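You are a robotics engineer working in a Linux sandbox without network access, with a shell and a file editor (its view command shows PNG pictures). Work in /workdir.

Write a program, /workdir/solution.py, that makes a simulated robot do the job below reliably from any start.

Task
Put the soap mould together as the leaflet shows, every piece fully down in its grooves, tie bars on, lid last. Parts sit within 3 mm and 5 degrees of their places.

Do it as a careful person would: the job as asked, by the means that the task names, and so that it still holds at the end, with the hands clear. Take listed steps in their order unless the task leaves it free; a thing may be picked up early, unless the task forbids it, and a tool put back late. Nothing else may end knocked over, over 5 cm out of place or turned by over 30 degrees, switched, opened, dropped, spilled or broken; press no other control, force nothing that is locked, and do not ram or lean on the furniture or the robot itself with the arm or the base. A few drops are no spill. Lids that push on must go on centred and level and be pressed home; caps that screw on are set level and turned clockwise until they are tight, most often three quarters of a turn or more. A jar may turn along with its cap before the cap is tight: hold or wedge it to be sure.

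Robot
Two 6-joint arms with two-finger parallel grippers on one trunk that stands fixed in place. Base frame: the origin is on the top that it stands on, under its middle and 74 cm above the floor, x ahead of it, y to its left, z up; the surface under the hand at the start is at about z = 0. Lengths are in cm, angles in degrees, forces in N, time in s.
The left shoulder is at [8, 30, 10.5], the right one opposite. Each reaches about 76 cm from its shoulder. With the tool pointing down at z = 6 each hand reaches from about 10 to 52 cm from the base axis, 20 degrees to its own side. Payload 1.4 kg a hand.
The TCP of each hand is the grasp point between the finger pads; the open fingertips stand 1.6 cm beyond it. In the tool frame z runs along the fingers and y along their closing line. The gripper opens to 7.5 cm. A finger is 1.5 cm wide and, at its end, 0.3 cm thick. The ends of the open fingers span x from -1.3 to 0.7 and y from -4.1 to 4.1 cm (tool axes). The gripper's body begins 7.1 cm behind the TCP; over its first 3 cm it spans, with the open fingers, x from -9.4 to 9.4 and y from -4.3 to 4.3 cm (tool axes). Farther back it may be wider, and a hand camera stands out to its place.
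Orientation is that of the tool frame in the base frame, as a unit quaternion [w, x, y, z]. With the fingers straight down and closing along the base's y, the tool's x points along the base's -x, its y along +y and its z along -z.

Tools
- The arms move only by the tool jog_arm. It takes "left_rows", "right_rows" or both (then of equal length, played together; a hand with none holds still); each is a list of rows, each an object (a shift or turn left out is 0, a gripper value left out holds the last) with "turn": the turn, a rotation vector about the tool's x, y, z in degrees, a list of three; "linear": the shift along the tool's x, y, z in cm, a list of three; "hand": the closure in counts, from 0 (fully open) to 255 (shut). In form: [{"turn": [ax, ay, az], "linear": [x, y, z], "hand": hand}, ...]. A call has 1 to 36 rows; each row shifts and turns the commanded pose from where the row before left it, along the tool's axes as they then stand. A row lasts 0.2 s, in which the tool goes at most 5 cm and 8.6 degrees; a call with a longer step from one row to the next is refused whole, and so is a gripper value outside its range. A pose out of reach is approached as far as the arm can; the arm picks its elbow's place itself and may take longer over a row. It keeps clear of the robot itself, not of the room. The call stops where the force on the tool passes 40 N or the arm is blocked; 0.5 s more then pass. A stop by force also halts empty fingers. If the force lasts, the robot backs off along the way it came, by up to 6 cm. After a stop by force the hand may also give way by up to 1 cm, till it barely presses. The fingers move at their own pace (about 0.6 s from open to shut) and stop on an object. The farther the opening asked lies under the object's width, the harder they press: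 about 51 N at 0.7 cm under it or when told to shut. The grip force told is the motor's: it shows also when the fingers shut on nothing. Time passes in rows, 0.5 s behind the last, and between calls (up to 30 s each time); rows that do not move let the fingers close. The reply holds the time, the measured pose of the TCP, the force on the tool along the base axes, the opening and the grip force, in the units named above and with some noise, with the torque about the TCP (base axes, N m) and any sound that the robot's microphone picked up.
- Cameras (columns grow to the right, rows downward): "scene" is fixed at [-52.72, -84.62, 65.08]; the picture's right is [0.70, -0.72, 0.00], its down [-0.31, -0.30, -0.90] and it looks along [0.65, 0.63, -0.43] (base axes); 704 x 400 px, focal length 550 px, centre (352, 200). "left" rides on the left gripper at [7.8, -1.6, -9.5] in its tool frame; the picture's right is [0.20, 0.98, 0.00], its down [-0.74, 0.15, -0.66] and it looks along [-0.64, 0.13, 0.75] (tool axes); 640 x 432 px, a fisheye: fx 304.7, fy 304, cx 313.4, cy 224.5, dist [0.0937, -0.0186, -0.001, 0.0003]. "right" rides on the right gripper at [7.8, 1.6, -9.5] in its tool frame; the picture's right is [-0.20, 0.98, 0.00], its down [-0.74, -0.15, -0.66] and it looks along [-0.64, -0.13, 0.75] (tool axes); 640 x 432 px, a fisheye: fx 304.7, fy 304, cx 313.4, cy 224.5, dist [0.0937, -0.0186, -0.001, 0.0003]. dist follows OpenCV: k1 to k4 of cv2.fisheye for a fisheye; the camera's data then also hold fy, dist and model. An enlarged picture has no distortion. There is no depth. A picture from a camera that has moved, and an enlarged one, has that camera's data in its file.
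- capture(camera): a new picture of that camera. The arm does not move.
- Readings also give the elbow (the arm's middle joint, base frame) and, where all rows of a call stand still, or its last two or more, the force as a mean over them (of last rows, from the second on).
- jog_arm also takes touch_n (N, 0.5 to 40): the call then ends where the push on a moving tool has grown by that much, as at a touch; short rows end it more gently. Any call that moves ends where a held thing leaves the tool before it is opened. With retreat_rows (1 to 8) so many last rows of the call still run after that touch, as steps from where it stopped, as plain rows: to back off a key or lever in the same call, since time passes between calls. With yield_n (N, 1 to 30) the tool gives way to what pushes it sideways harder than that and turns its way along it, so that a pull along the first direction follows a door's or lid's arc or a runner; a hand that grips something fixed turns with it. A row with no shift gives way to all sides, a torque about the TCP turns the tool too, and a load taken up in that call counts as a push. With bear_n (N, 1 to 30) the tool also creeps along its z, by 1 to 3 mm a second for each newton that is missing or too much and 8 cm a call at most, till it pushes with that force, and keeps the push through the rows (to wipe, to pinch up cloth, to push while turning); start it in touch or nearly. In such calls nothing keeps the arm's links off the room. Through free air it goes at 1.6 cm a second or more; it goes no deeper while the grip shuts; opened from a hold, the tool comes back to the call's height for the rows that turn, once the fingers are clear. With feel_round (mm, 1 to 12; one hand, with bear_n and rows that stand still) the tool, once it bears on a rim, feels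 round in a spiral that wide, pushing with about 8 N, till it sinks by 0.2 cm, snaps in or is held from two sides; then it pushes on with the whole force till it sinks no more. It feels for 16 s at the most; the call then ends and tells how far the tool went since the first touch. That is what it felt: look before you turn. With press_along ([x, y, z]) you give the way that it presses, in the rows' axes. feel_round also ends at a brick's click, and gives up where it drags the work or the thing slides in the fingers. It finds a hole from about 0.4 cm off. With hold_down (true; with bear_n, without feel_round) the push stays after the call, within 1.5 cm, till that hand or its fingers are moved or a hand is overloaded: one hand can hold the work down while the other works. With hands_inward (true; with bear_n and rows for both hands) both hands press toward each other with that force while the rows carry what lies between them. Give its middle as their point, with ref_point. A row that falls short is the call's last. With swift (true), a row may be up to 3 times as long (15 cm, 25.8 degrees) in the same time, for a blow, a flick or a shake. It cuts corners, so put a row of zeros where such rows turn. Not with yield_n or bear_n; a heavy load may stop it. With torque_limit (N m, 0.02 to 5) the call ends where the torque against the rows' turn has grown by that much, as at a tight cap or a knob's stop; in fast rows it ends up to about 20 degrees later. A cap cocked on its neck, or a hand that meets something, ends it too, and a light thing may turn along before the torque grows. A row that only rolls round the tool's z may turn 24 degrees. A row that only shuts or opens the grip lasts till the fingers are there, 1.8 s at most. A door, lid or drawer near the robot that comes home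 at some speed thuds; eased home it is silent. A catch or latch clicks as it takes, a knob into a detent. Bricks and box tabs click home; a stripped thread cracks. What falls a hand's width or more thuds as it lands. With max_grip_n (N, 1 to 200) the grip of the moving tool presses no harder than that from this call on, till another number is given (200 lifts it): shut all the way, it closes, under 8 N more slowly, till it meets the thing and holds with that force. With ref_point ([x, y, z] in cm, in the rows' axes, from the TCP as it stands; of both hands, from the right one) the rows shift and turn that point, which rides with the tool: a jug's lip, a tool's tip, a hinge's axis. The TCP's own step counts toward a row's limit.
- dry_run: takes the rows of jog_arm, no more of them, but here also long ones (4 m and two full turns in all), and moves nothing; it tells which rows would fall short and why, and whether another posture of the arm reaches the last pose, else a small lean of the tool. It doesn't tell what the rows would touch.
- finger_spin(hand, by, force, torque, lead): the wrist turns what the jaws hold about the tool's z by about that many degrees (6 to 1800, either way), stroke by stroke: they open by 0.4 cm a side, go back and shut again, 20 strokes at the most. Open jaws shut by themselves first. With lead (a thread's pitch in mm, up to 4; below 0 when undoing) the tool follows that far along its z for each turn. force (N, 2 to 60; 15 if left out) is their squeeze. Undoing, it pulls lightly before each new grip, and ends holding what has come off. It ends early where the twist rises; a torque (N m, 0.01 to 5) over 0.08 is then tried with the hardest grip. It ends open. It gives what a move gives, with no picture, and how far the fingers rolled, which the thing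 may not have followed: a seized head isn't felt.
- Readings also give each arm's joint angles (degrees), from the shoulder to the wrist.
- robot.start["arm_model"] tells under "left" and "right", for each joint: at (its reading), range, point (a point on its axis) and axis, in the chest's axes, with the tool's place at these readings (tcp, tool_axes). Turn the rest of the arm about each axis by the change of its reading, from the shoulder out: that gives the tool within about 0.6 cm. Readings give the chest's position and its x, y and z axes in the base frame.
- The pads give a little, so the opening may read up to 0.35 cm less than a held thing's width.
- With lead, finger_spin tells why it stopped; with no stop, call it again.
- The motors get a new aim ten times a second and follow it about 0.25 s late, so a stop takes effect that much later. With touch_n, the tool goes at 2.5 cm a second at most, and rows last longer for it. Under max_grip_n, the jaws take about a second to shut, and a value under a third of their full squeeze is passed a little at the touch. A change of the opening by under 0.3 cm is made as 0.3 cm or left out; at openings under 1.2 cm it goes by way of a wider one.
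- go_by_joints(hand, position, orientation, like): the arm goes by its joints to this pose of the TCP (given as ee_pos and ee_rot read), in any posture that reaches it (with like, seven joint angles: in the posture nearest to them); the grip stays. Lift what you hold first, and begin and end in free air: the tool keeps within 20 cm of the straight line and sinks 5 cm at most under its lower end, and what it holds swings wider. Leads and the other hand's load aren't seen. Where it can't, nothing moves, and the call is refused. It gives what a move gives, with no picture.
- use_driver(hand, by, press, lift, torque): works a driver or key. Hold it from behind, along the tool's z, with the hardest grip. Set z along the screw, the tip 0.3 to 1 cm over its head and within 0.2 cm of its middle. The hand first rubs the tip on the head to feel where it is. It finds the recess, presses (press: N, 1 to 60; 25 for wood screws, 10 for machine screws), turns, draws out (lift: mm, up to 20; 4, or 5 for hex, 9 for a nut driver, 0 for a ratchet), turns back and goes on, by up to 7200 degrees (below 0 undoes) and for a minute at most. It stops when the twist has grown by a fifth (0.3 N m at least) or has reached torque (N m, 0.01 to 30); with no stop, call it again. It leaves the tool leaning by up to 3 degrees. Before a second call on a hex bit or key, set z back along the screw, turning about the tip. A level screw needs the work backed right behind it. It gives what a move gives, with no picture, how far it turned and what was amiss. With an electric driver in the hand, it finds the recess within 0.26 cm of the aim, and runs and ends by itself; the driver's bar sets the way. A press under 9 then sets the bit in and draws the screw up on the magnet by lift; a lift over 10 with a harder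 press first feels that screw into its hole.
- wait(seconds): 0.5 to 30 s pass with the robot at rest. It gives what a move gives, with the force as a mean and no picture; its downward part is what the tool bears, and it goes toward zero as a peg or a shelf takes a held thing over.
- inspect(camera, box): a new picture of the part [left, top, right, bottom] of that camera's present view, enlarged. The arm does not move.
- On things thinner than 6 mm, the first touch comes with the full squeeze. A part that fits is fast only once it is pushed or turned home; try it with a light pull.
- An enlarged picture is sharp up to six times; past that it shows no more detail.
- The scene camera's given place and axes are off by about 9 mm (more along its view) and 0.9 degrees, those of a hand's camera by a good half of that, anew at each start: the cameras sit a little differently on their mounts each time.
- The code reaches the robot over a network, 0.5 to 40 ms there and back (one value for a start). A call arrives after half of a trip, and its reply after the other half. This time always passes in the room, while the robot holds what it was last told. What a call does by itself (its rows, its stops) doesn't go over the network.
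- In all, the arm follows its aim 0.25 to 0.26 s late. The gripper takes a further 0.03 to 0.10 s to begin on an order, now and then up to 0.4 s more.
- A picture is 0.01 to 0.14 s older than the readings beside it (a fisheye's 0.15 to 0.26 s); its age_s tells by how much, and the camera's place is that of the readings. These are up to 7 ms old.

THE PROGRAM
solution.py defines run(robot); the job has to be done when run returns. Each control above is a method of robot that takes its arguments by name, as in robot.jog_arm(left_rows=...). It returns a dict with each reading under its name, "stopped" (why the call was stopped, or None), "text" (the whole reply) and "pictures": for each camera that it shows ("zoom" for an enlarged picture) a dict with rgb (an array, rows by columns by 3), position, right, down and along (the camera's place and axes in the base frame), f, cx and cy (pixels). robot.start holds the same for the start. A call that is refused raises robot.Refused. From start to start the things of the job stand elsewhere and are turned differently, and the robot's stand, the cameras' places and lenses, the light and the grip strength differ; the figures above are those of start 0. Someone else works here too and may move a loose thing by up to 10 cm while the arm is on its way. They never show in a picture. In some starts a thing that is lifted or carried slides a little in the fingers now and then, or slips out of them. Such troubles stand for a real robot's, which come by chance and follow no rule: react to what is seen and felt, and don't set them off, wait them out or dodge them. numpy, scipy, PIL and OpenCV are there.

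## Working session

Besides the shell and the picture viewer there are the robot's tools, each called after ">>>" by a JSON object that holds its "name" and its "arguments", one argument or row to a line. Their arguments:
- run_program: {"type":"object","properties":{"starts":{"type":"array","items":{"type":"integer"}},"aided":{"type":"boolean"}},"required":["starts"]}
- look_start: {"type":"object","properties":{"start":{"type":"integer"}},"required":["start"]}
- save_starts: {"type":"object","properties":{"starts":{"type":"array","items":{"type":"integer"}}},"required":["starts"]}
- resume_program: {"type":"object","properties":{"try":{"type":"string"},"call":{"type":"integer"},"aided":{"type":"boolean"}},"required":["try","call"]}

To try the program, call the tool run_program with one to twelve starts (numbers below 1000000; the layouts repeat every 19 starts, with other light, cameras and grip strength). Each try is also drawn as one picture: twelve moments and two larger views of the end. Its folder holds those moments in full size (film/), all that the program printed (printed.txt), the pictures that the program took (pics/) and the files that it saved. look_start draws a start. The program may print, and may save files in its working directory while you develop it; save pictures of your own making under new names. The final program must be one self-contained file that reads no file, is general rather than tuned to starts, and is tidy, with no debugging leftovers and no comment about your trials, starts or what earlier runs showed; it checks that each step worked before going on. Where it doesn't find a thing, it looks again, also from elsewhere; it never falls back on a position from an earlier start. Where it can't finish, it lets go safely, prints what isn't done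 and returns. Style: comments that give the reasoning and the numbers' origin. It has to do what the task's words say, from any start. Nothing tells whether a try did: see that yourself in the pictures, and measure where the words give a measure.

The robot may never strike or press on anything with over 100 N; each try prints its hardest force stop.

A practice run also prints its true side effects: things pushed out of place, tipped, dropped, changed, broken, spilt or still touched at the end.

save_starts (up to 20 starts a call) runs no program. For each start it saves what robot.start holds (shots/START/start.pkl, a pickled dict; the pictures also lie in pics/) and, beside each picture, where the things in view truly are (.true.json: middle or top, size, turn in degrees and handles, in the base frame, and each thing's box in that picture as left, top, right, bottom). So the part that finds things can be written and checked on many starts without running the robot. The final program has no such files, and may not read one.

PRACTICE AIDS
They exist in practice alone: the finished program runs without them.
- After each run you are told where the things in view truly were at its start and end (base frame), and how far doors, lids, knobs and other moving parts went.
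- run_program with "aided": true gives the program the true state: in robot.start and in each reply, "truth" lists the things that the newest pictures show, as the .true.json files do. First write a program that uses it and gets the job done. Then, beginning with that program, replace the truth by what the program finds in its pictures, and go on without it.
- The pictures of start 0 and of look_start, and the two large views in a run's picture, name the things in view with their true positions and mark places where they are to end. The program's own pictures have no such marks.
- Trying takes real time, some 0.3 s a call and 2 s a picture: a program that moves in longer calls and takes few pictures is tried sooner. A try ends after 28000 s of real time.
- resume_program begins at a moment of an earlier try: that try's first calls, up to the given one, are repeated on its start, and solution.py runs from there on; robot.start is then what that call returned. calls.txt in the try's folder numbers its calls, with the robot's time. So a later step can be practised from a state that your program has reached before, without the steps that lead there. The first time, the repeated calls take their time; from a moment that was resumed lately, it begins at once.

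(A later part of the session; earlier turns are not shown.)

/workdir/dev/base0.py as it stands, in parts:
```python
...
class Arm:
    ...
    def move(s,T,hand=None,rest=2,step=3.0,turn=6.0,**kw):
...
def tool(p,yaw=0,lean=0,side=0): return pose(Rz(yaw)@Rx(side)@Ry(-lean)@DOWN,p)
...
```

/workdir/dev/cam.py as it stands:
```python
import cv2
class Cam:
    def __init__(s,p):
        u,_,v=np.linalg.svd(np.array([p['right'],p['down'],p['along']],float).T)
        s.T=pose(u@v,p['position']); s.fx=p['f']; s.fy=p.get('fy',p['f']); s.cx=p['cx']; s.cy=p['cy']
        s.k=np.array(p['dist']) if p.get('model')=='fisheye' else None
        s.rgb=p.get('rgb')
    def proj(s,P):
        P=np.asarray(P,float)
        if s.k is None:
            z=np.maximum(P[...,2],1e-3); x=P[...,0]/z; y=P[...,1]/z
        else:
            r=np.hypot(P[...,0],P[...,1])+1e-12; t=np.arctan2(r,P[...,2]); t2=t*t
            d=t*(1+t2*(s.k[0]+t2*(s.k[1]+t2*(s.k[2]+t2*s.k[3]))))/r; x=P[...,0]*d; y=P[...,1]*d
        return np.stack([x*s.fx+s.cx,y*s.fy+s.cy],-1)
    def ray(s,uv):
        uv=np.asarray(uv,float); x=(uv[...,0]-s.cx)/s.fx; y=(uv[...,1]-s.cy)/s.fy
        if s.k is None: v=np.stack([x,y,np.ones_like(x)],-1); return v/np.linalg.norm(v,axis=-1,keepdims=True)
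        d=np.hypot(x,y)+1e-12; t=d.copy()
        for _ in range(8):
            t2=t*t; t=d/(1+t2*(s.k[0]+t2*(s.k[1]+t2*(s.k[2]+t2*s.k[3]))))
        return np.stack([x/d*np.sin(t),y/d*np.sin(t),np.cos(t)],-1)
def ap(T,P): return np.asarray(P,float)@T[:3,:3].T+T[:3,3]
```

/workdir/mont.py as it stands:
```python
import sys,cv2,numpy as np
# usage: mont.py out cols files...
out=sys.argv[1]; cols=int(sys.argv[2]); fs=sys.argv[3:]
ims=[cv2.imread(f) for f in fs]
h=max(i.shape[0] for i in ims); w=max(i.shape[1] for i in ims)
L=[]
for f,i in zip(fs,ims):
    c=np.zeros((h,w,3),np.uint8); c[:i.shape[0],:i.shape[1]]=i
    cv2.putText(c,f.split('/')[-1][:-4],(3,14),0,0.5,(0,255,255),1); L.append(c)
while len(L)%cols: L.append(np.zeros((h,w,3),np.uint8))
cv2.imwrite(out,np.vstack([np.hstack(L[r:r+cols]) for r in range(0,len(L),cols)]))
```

View /workdir/pics/m.png

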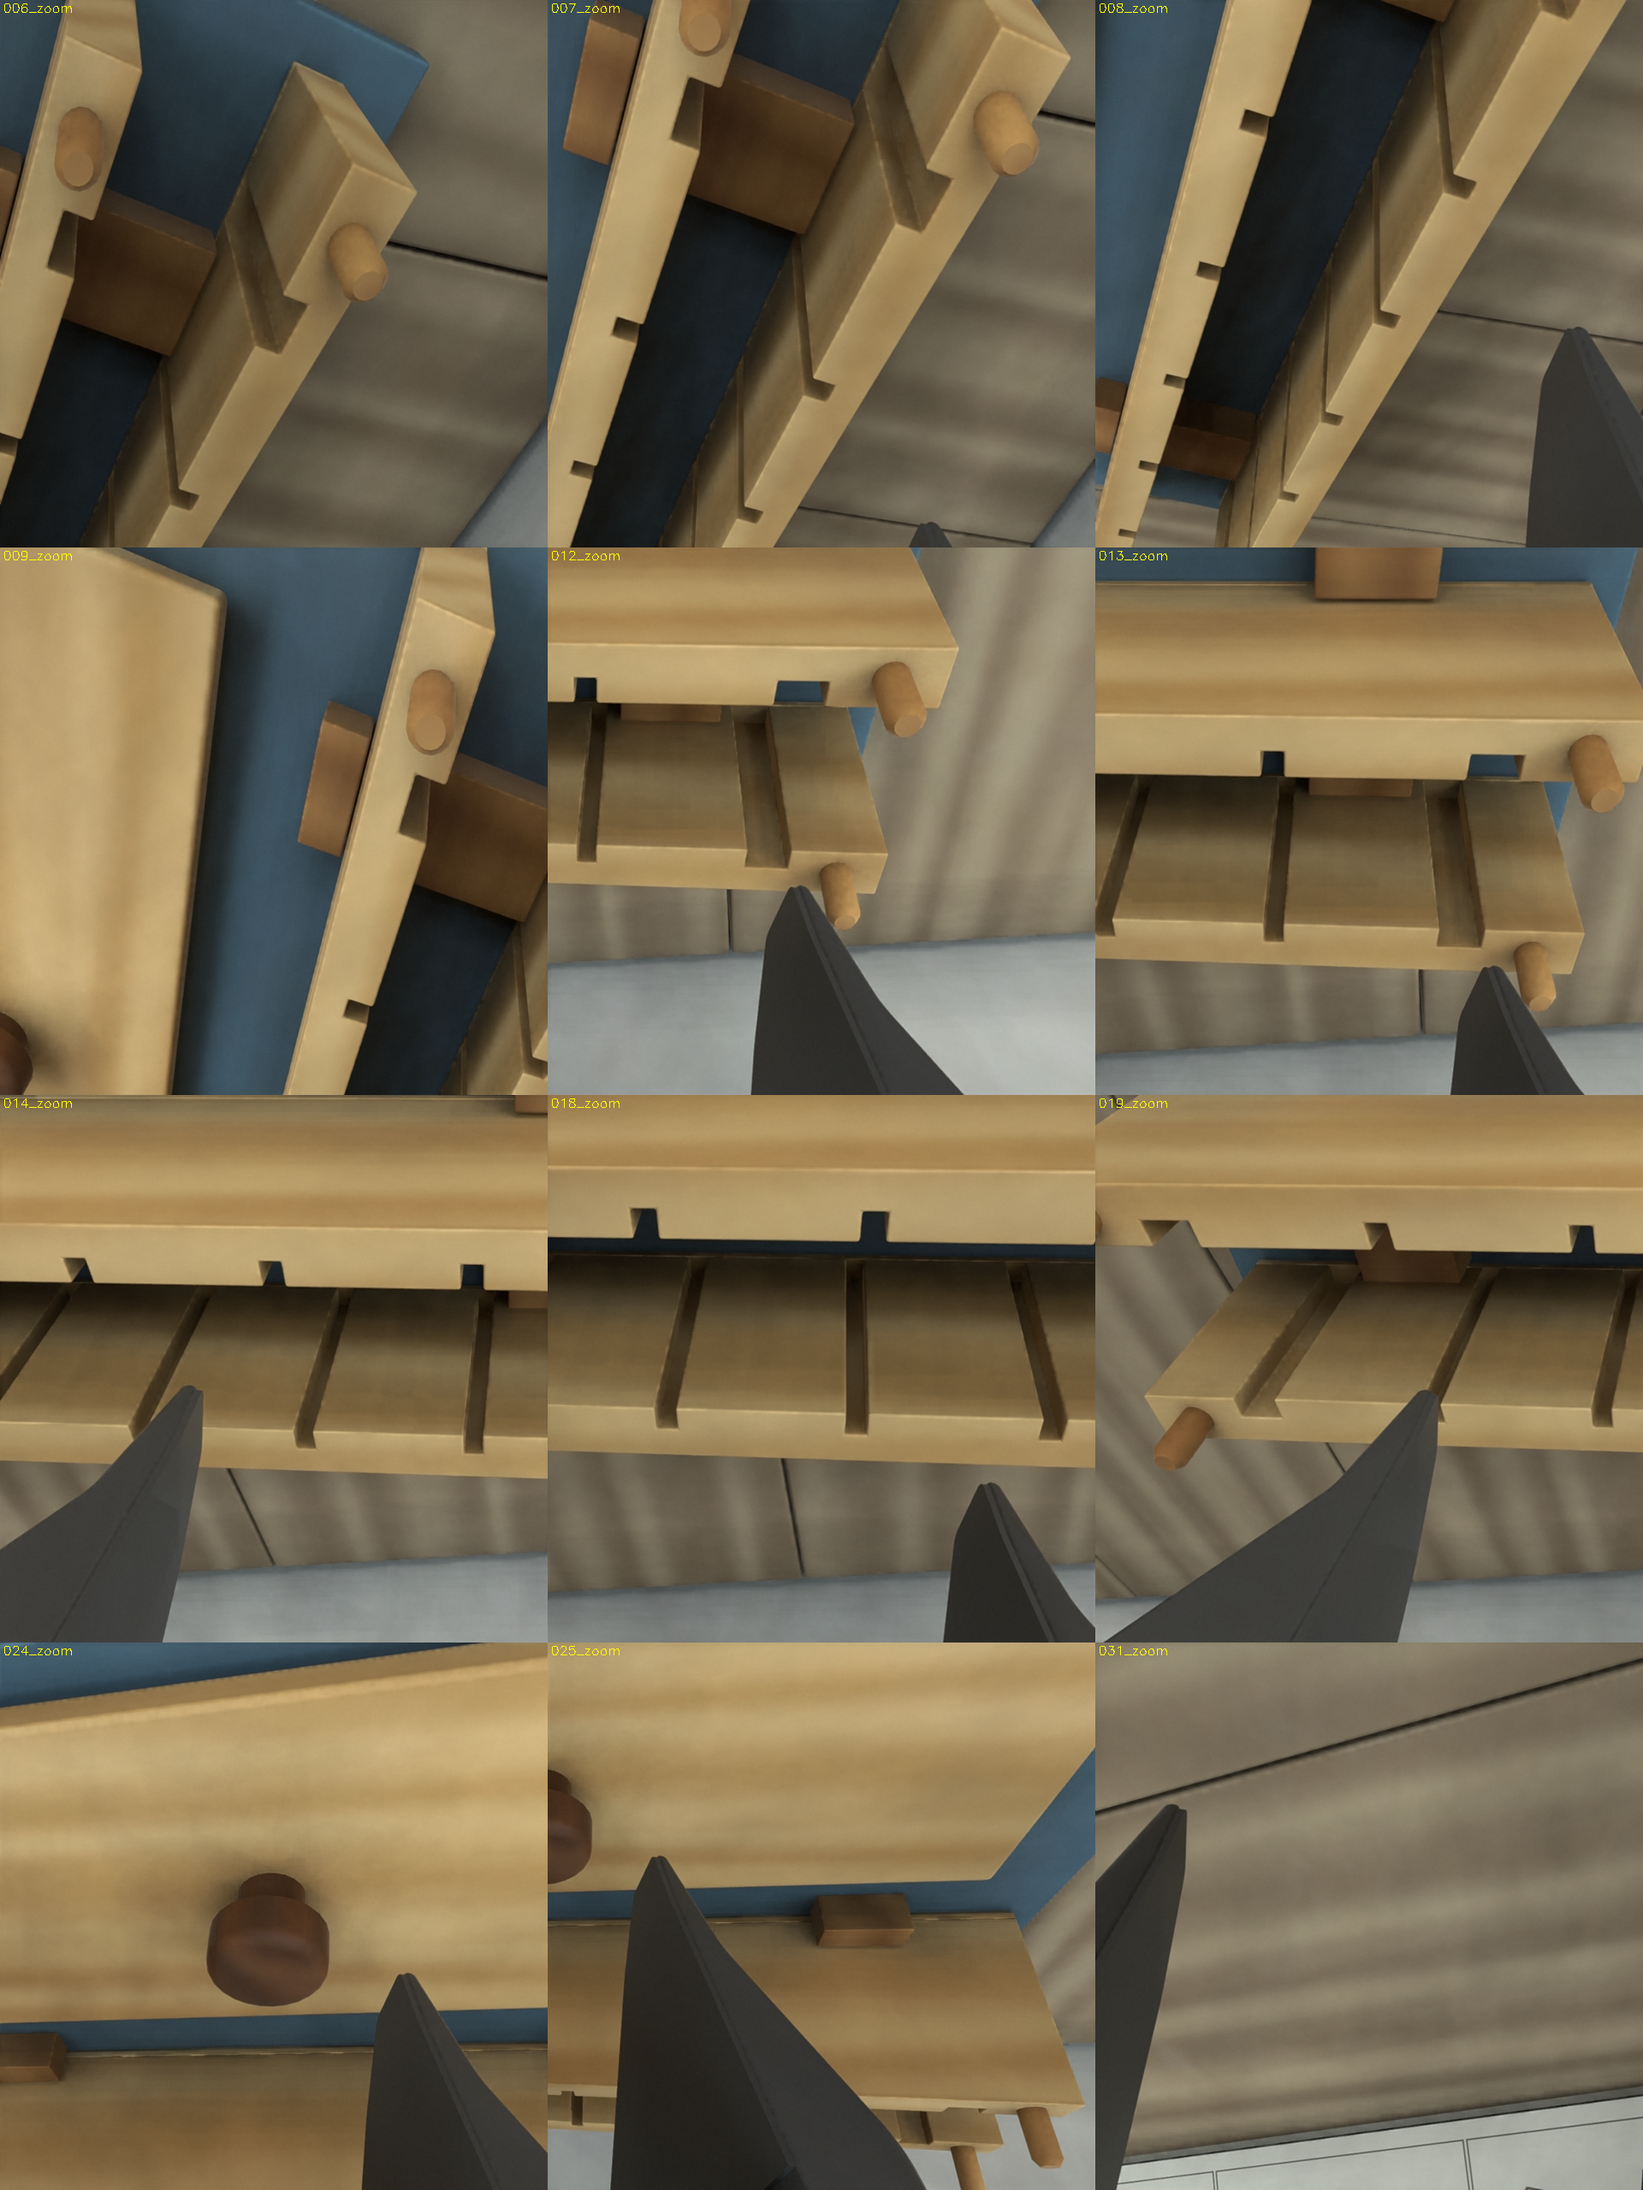

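View /workdir/pics/m2.png

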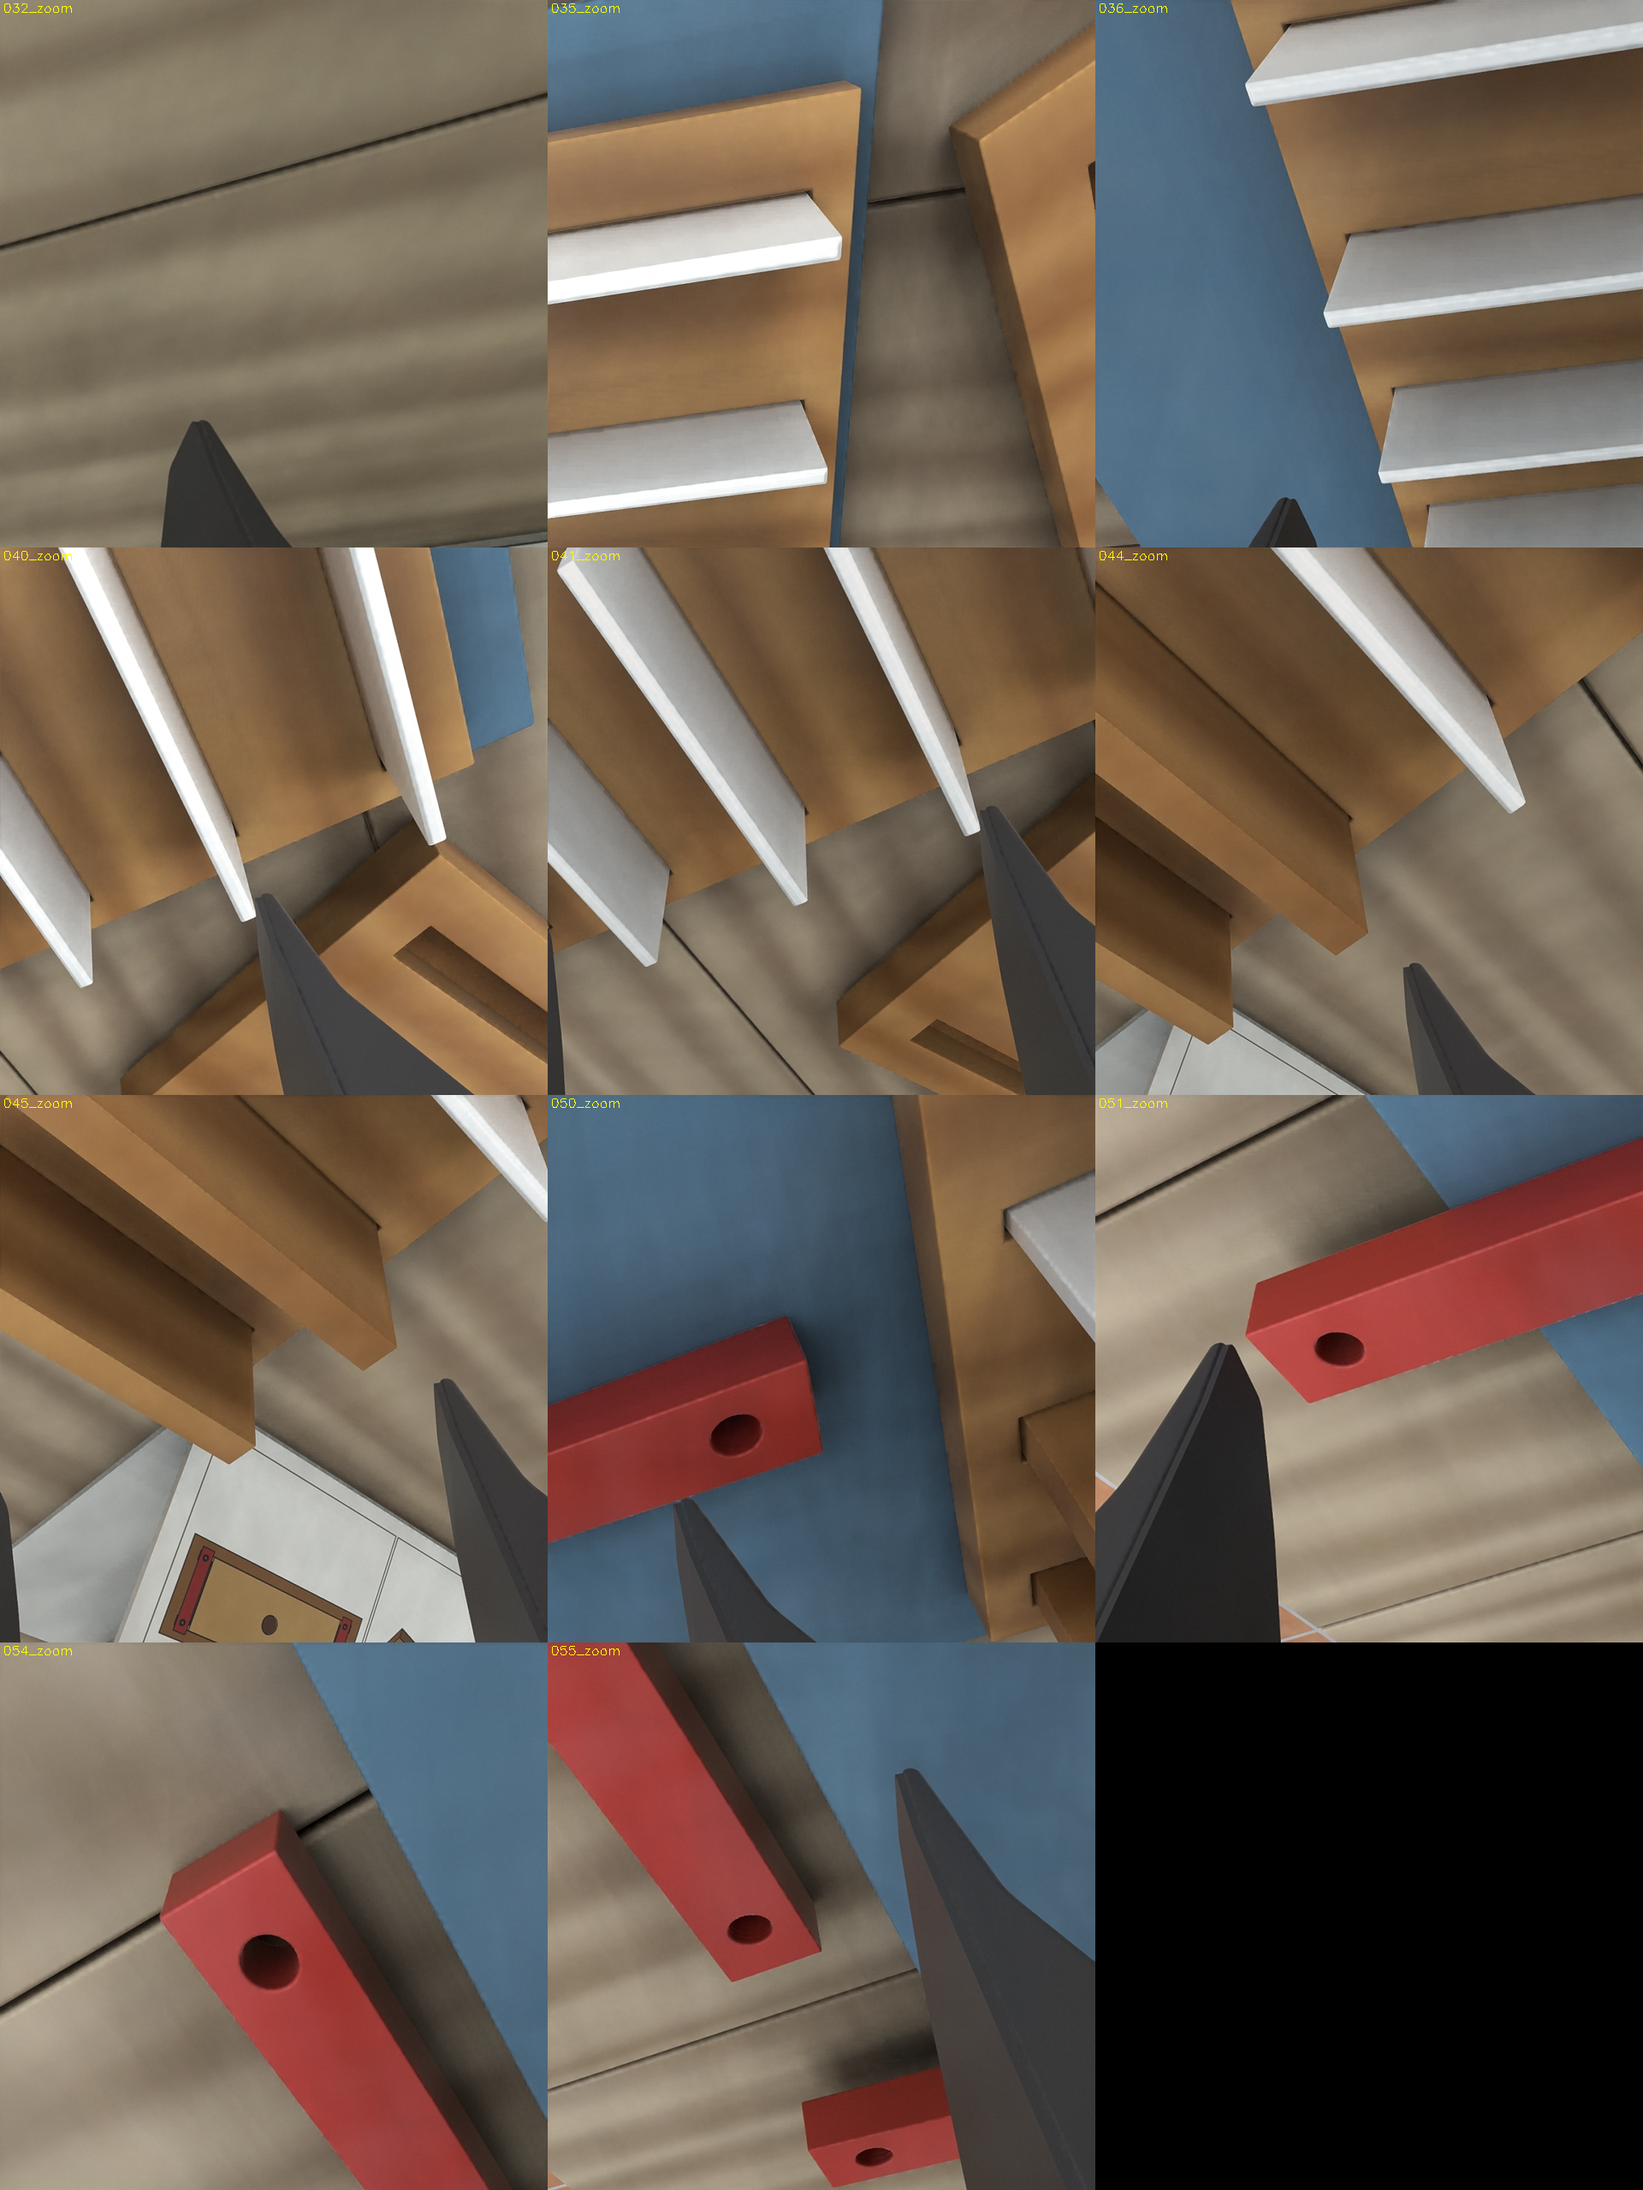

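```bash
cd /workdir; python3 -c "
import pickle,numpy as np,cv2
S=[pickle.load(open(f'shots/{i}/start.pkl','rb')) for i in range(19)]
ims=[cv2.resize(s['pictures'][c]['rgb'],None,fx=.4,fy=.4,interpolation=cv2.INTER_AREA) for s in S[:18] for c in ('left','right')]
m=np.vstack([np.hstack(ims[r*6:r*6+6]) for r in range(6)])
cv2.imwrite('pics/m.png',m[...,::-1])
"
```

```text
(no output)
```

View /workdir/pics/m.png

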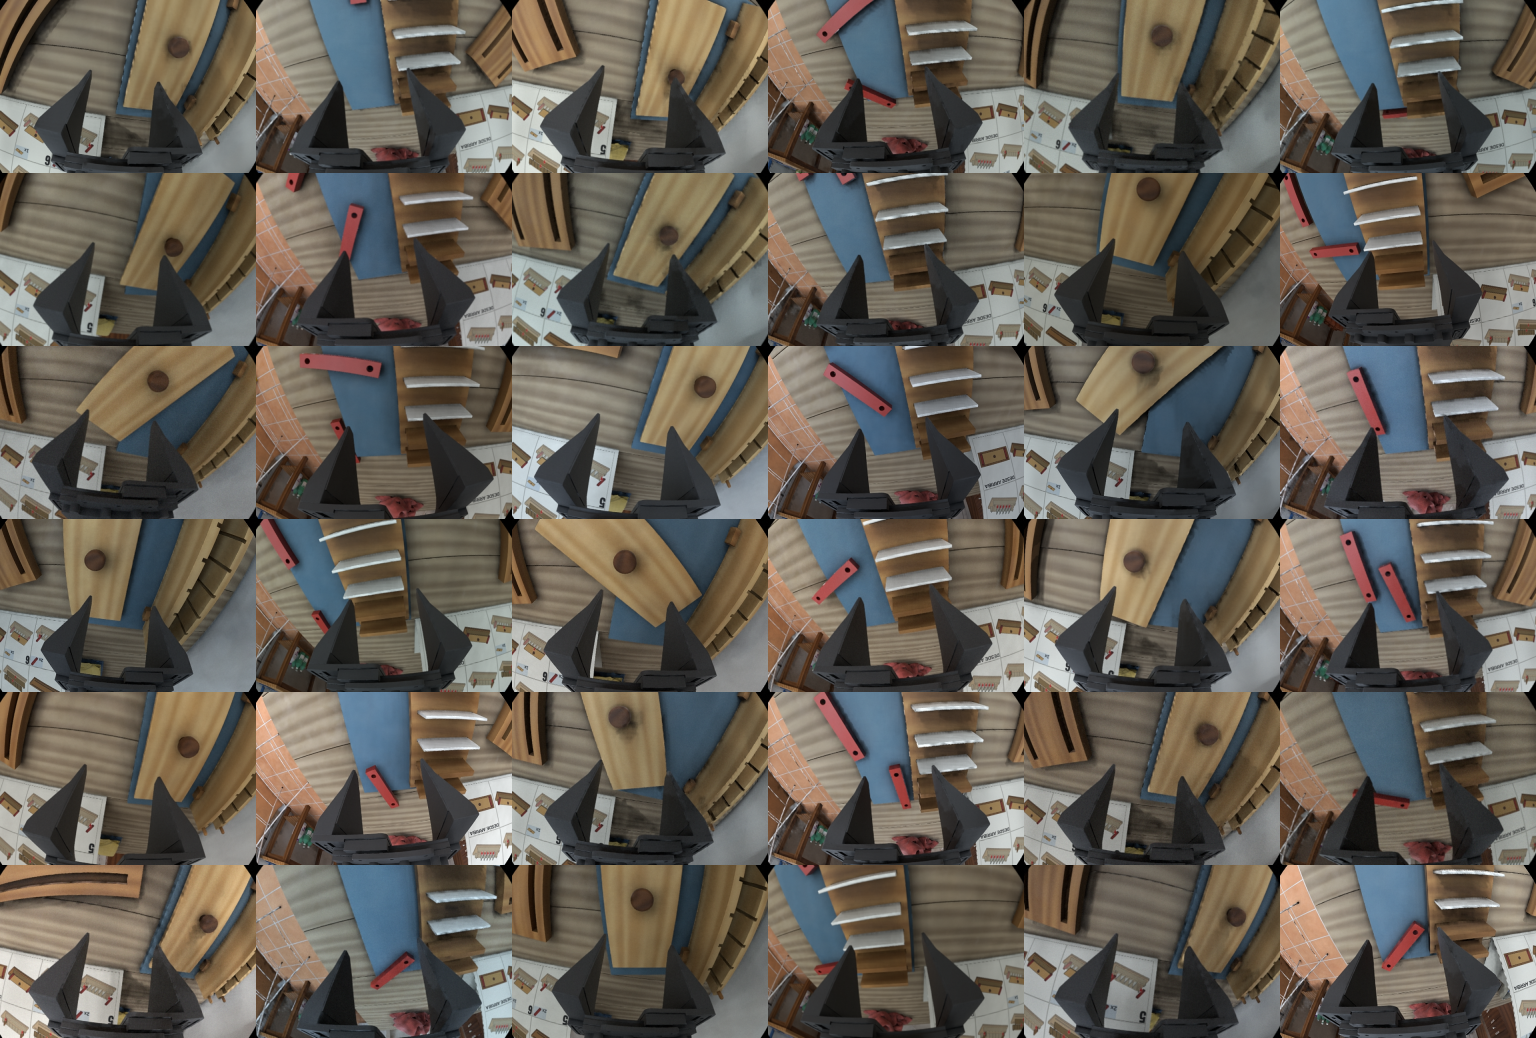

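```bash
cd /workdir/dev; cat > e3.py <<'E'
def main(robot):
    L=Arm(robot,'left');R=Arm(robot,'right')
    L.move(tool([36,28,16],0,10),hand=255)
    L.move(tool([37,16,12],0,10))
    L.move(tool([37,15,2.8],0,10))
    for y in (11,9,7,5,3,1,-1,-3,-5): L.move(tool([37,y,2.8],0,10),step=0.5)
    L.move(tool([37,-3,12],0,10))
    for h in (255,220,180,120,0):
        L.move(tool([30,0,16],-30,10),hand=h,rest=4); r=robot.capture(camera='left'); print(h,L.last['left_width'])
    for h in (255,220,180,120,0):
        R.move(tool([35,-30,16],0,10),hand=h,rest=4); r=robot.capture(camera='right'); print(h,R.last['right_width'])
E
cat kin.py cam.py base0.py e3.py > ../solution.py
```

```text
(no output)
```

>>> {"name": "run_program", "arguments": {
  "starts": [9],
  "aided": true
}}

```text
start 9: the program ran to its end; ended at 42 s after 33 calls; force stops 0; side effects: none; picture: runs/005_start9/film.png
truly, at the start (base frame, cm): soap mould base middle [25.7, 0.8, 1.3], turned 14.0 degrees; grooved side middle [37.4, 43.2, 6.0], turned -2.0 degrees; grooved side middle [37.2, 37.7, 6.0], turned 178.0 degrees; mould lid middle [36.5, 25.1, 3.4], turned 178.0 degrees; end board middle [50.5, -31.5, 4.4], turned 0.0 degrees; end board middle [45.9, -31.5, 4.4], turned 0.0 degrees; divider middle [41.3, -31.5, 4.2], turned 0.0 degrees; divider middle [36.7, -31.5, 4.2], turned 0.0 degrees; divider middle [32.1, -31.5, 4.2], turned 0.0 degrees; divider middle [27.5, -31.5, 4.2], turned 0.0 degrees; divider middle [22.9, -31.5, 4.2], turned 0.0 degrees; tie bar middle [28.6, -47.0, 2.2], turned -80.0 degrees; tie bar middle [53.3, -47.5, 2.2], turned 89.0 degrees; soap mould sides board middle [37.0, 33.2, 1.5], turned -92.0 degrees; soap mould dividers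 board middle [36.5, -36.5, 1.5], turned -90.0 degrees; leaflet middle [64.3, -2.7, 13.3], turned -89.0 degrees
truly, at the end (base frame, cm): soap mould base middle [25.4, -6.3, 1.3], turned -6.0 degrees; grooved side middle [37.4, 43.2, 6.0], turned -2.0 degrees; grooved side middle [37.2, 37.7, 6.0], turned 178.0 degrees; mould lid middle [36.5, 25.1, 3.4], turned 178.0 degrees; end board middle [50.5, -31.5, 4.4], turned 0.0 degrees; end board middle [45.9, -31.5, 4.4], turned 0.0 degrees; divider middle [41.3, -31.5, 4.2], turned 0.0 degrees; divider middle [36.7, -31.5, 4.2], turned 0.0 degrees; divider middle [32.1, -31.5, 4.2], turned 0.0 degrees; divider middle [27.5, -31.5, 4.2], turned 0.0 degrees; divider middle [22.9, -31.5, 4.2], turned 0.0 degrees; tie bar middle [28.6, -47.0, 2.2], turned -80.0 degrees; tie bar middle [53.3, -47.5, 2.2], turned 89.0 degrees; soap mould dividers board middle [36.5, -36.5, 1.5], turned -90.0 degrees; leaflet middle [64.3, -2.7, 13.3], turned -89.0 degrees; soap mould sides board middle [37.0, 33.2, 1.5], turned -92.0 degrees
1.   2.8] err [-0.33  5.07  1.03] [10.3   0.9   0.79] F [-0.9, 9.3, 5.6] q [ 39.8  35.1  77.9  66.6 103.7  39.7] dq [-1.97 -1.48  0.62  7.96  7.06 -1.64]
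left cmd [37.  -1.   2.8] err [-0.18  5.07  1.09] [10.07  0.79  0.77] F [-1.3, 8.5, 7.0] q [ 41.6  38.6  72.   69.3 103.6  41.5] dq [-2.07 -1.39  0.37  8.19  6.71 -1.74]
left cmd [37.  -3.   2.8] err [0.03 5.42 1.28] [10.69  0.66  0.36] F [-0.4, 9.9, 5.8] q [ 43.3  42.3  65.5  72.7 104.2  42.8] dq [-2.16 -1.47  0.32  8.7   7.09 -2.23]
left cmd [37.  -5.   2.8] err [0.27 5.17 1.35] [ 9.99 -0.02  0.41] F [0.4, 9.8, 5.5] q [ 45.1  46.4  58.1  75.6 104.1  44.6] dq [-2.05 -1.69  0.5   8.13  6.78 -2.11]
left cmd [37. -3. 12.] err [-0.15  0.03  0.03] [ 0.12 -0.44 -0.1 ] F [-1.8, 1.5, -0.2] q [45.7 46.6 38.9 87.2 97.5 45.2] dq [ 0.24 -1.14  1.91 -0.8   0.39  0.17]
left cmd [30.  0. 16.] err [ 0.19 -0.01 -0.43] [0.69 0.33 0.63] F [2.6, -1.5, 1.9] q [50.4 28.4 60.9 82.1 93.7 20.8] dq [-0.16  0.86 -0.31  0.23  0.2   0.53]
255 0.0
left cmd [30.  0. 16.] err [ 0.16 -0.04 -0.42] [0.61 0.47 0.62] F [0.6, -0.6, -0.4] q [50.4 28.5 60.8 82.1 93.6 20.8] dq [-0.16  0.96 -0.41  0.23  0.1   0.53]
220 0.99
left cmd [30.  0. 16.] err [ 0.16 -0.03 -0.45] [0.58 0.36 0.62] F [1.0, -1.5, 0.8] q [50.4 28.4 61.1 81.9 93.6 20.7] dq [-0.16  0.86 -0.11  0.03  0.1   0.43]
180 2.2
left cmd [30.  0. 16.] err [ 0.16 -0.03 -0.44] [0.59 0.35 0.51] F [1.3, -2.3, 0.6] q [50.4 28.3 61.1 81.9 93.6 20.7] dq [-0.16  0.76 -0.11  0.03  0.1   0.43]
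120 4.0
left cmd [30.  0. 16.] err [ 0.15 -0.03 -0.43] [0.59 0.35 0.51] F [1.7, -0.8, 0.8] q [50.4 28.3 61.1 81.9 93.6 20.7] dq [-0.16  0.76 -0.11  0.03  0.1   0.43]
0 7.5
right cmd [ 35. -30.  16.] err [0.08 0.25 0.15] [ 0.34 -0.21  0.03] F [1.1, 0.7, 0.4] q [ 0.3  4.7 90.4 74.6 89.8  0.3] dq [ 0.28 -0.12 -0.29  0.11 -0.2   0.29]
255 0.0
right cmd [ 35. -30.  16.] err [0.07 0.21 0.14] [ 0.11 -0.21  0.01] F [0.8, 0.2, 1.4] q [ 0.4  4.7 90.4 74.6 90.   0.3] dq [ 0.38 -0.12 -0.29  0.11  0.    0.29]
220 0.99
right cmd [ 35. -30.  16.] err [0.05 0.17 0.12] [ 0.11 -0.21  0.01] F [1.2, 0.4, 0.9] q [ 0.2  4.7 90.5 74.6 89.9  0.2] dq [ 0.18 -0.12 -0.19  0.11 -0.1   0.19]
180 2.2
right cmd [ 35. -30.  16.] err [ 0.03  0.17 -0.02] [ 0.11 -0.1   0.01] F [1.6, 0.5, 0.0] q [ 0.2  4.7 90.8 74.3 89.9  0.2] dq [ 0.18 -0.12  0.11 -0.19 -0.1   0.19]
120 4.0
right cmd [ 35. -30.  16.] err [ 0.03  0.17 -0.02] [ 0.11 -0.1   0.01] F [0.8, -0.4, 1.0] q [ 0.2  4.7 90.8 74.3 89.9  0.2] dq [ 0.18 -0.12  0.11 -0.19 -0.1   0.19]
0 7.5
```

```bash
cd /workdir; f=(runs/005_start9/pics/0[1-9]*_{left,right}.png); python3 mont.py pics/m.png 3 ${f[0]} ${f[2]} ${f[4]} ${f[5]} ${f[7]} ${f[9]}; python3 -c "
import cv2,numpy as np
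m=cv2.imread('pics/m.png'); cv2.imwrite('pics/m.png',(255*(m/255.)**0.6).astype(np.uint8))"
```

```text
(no output)
```

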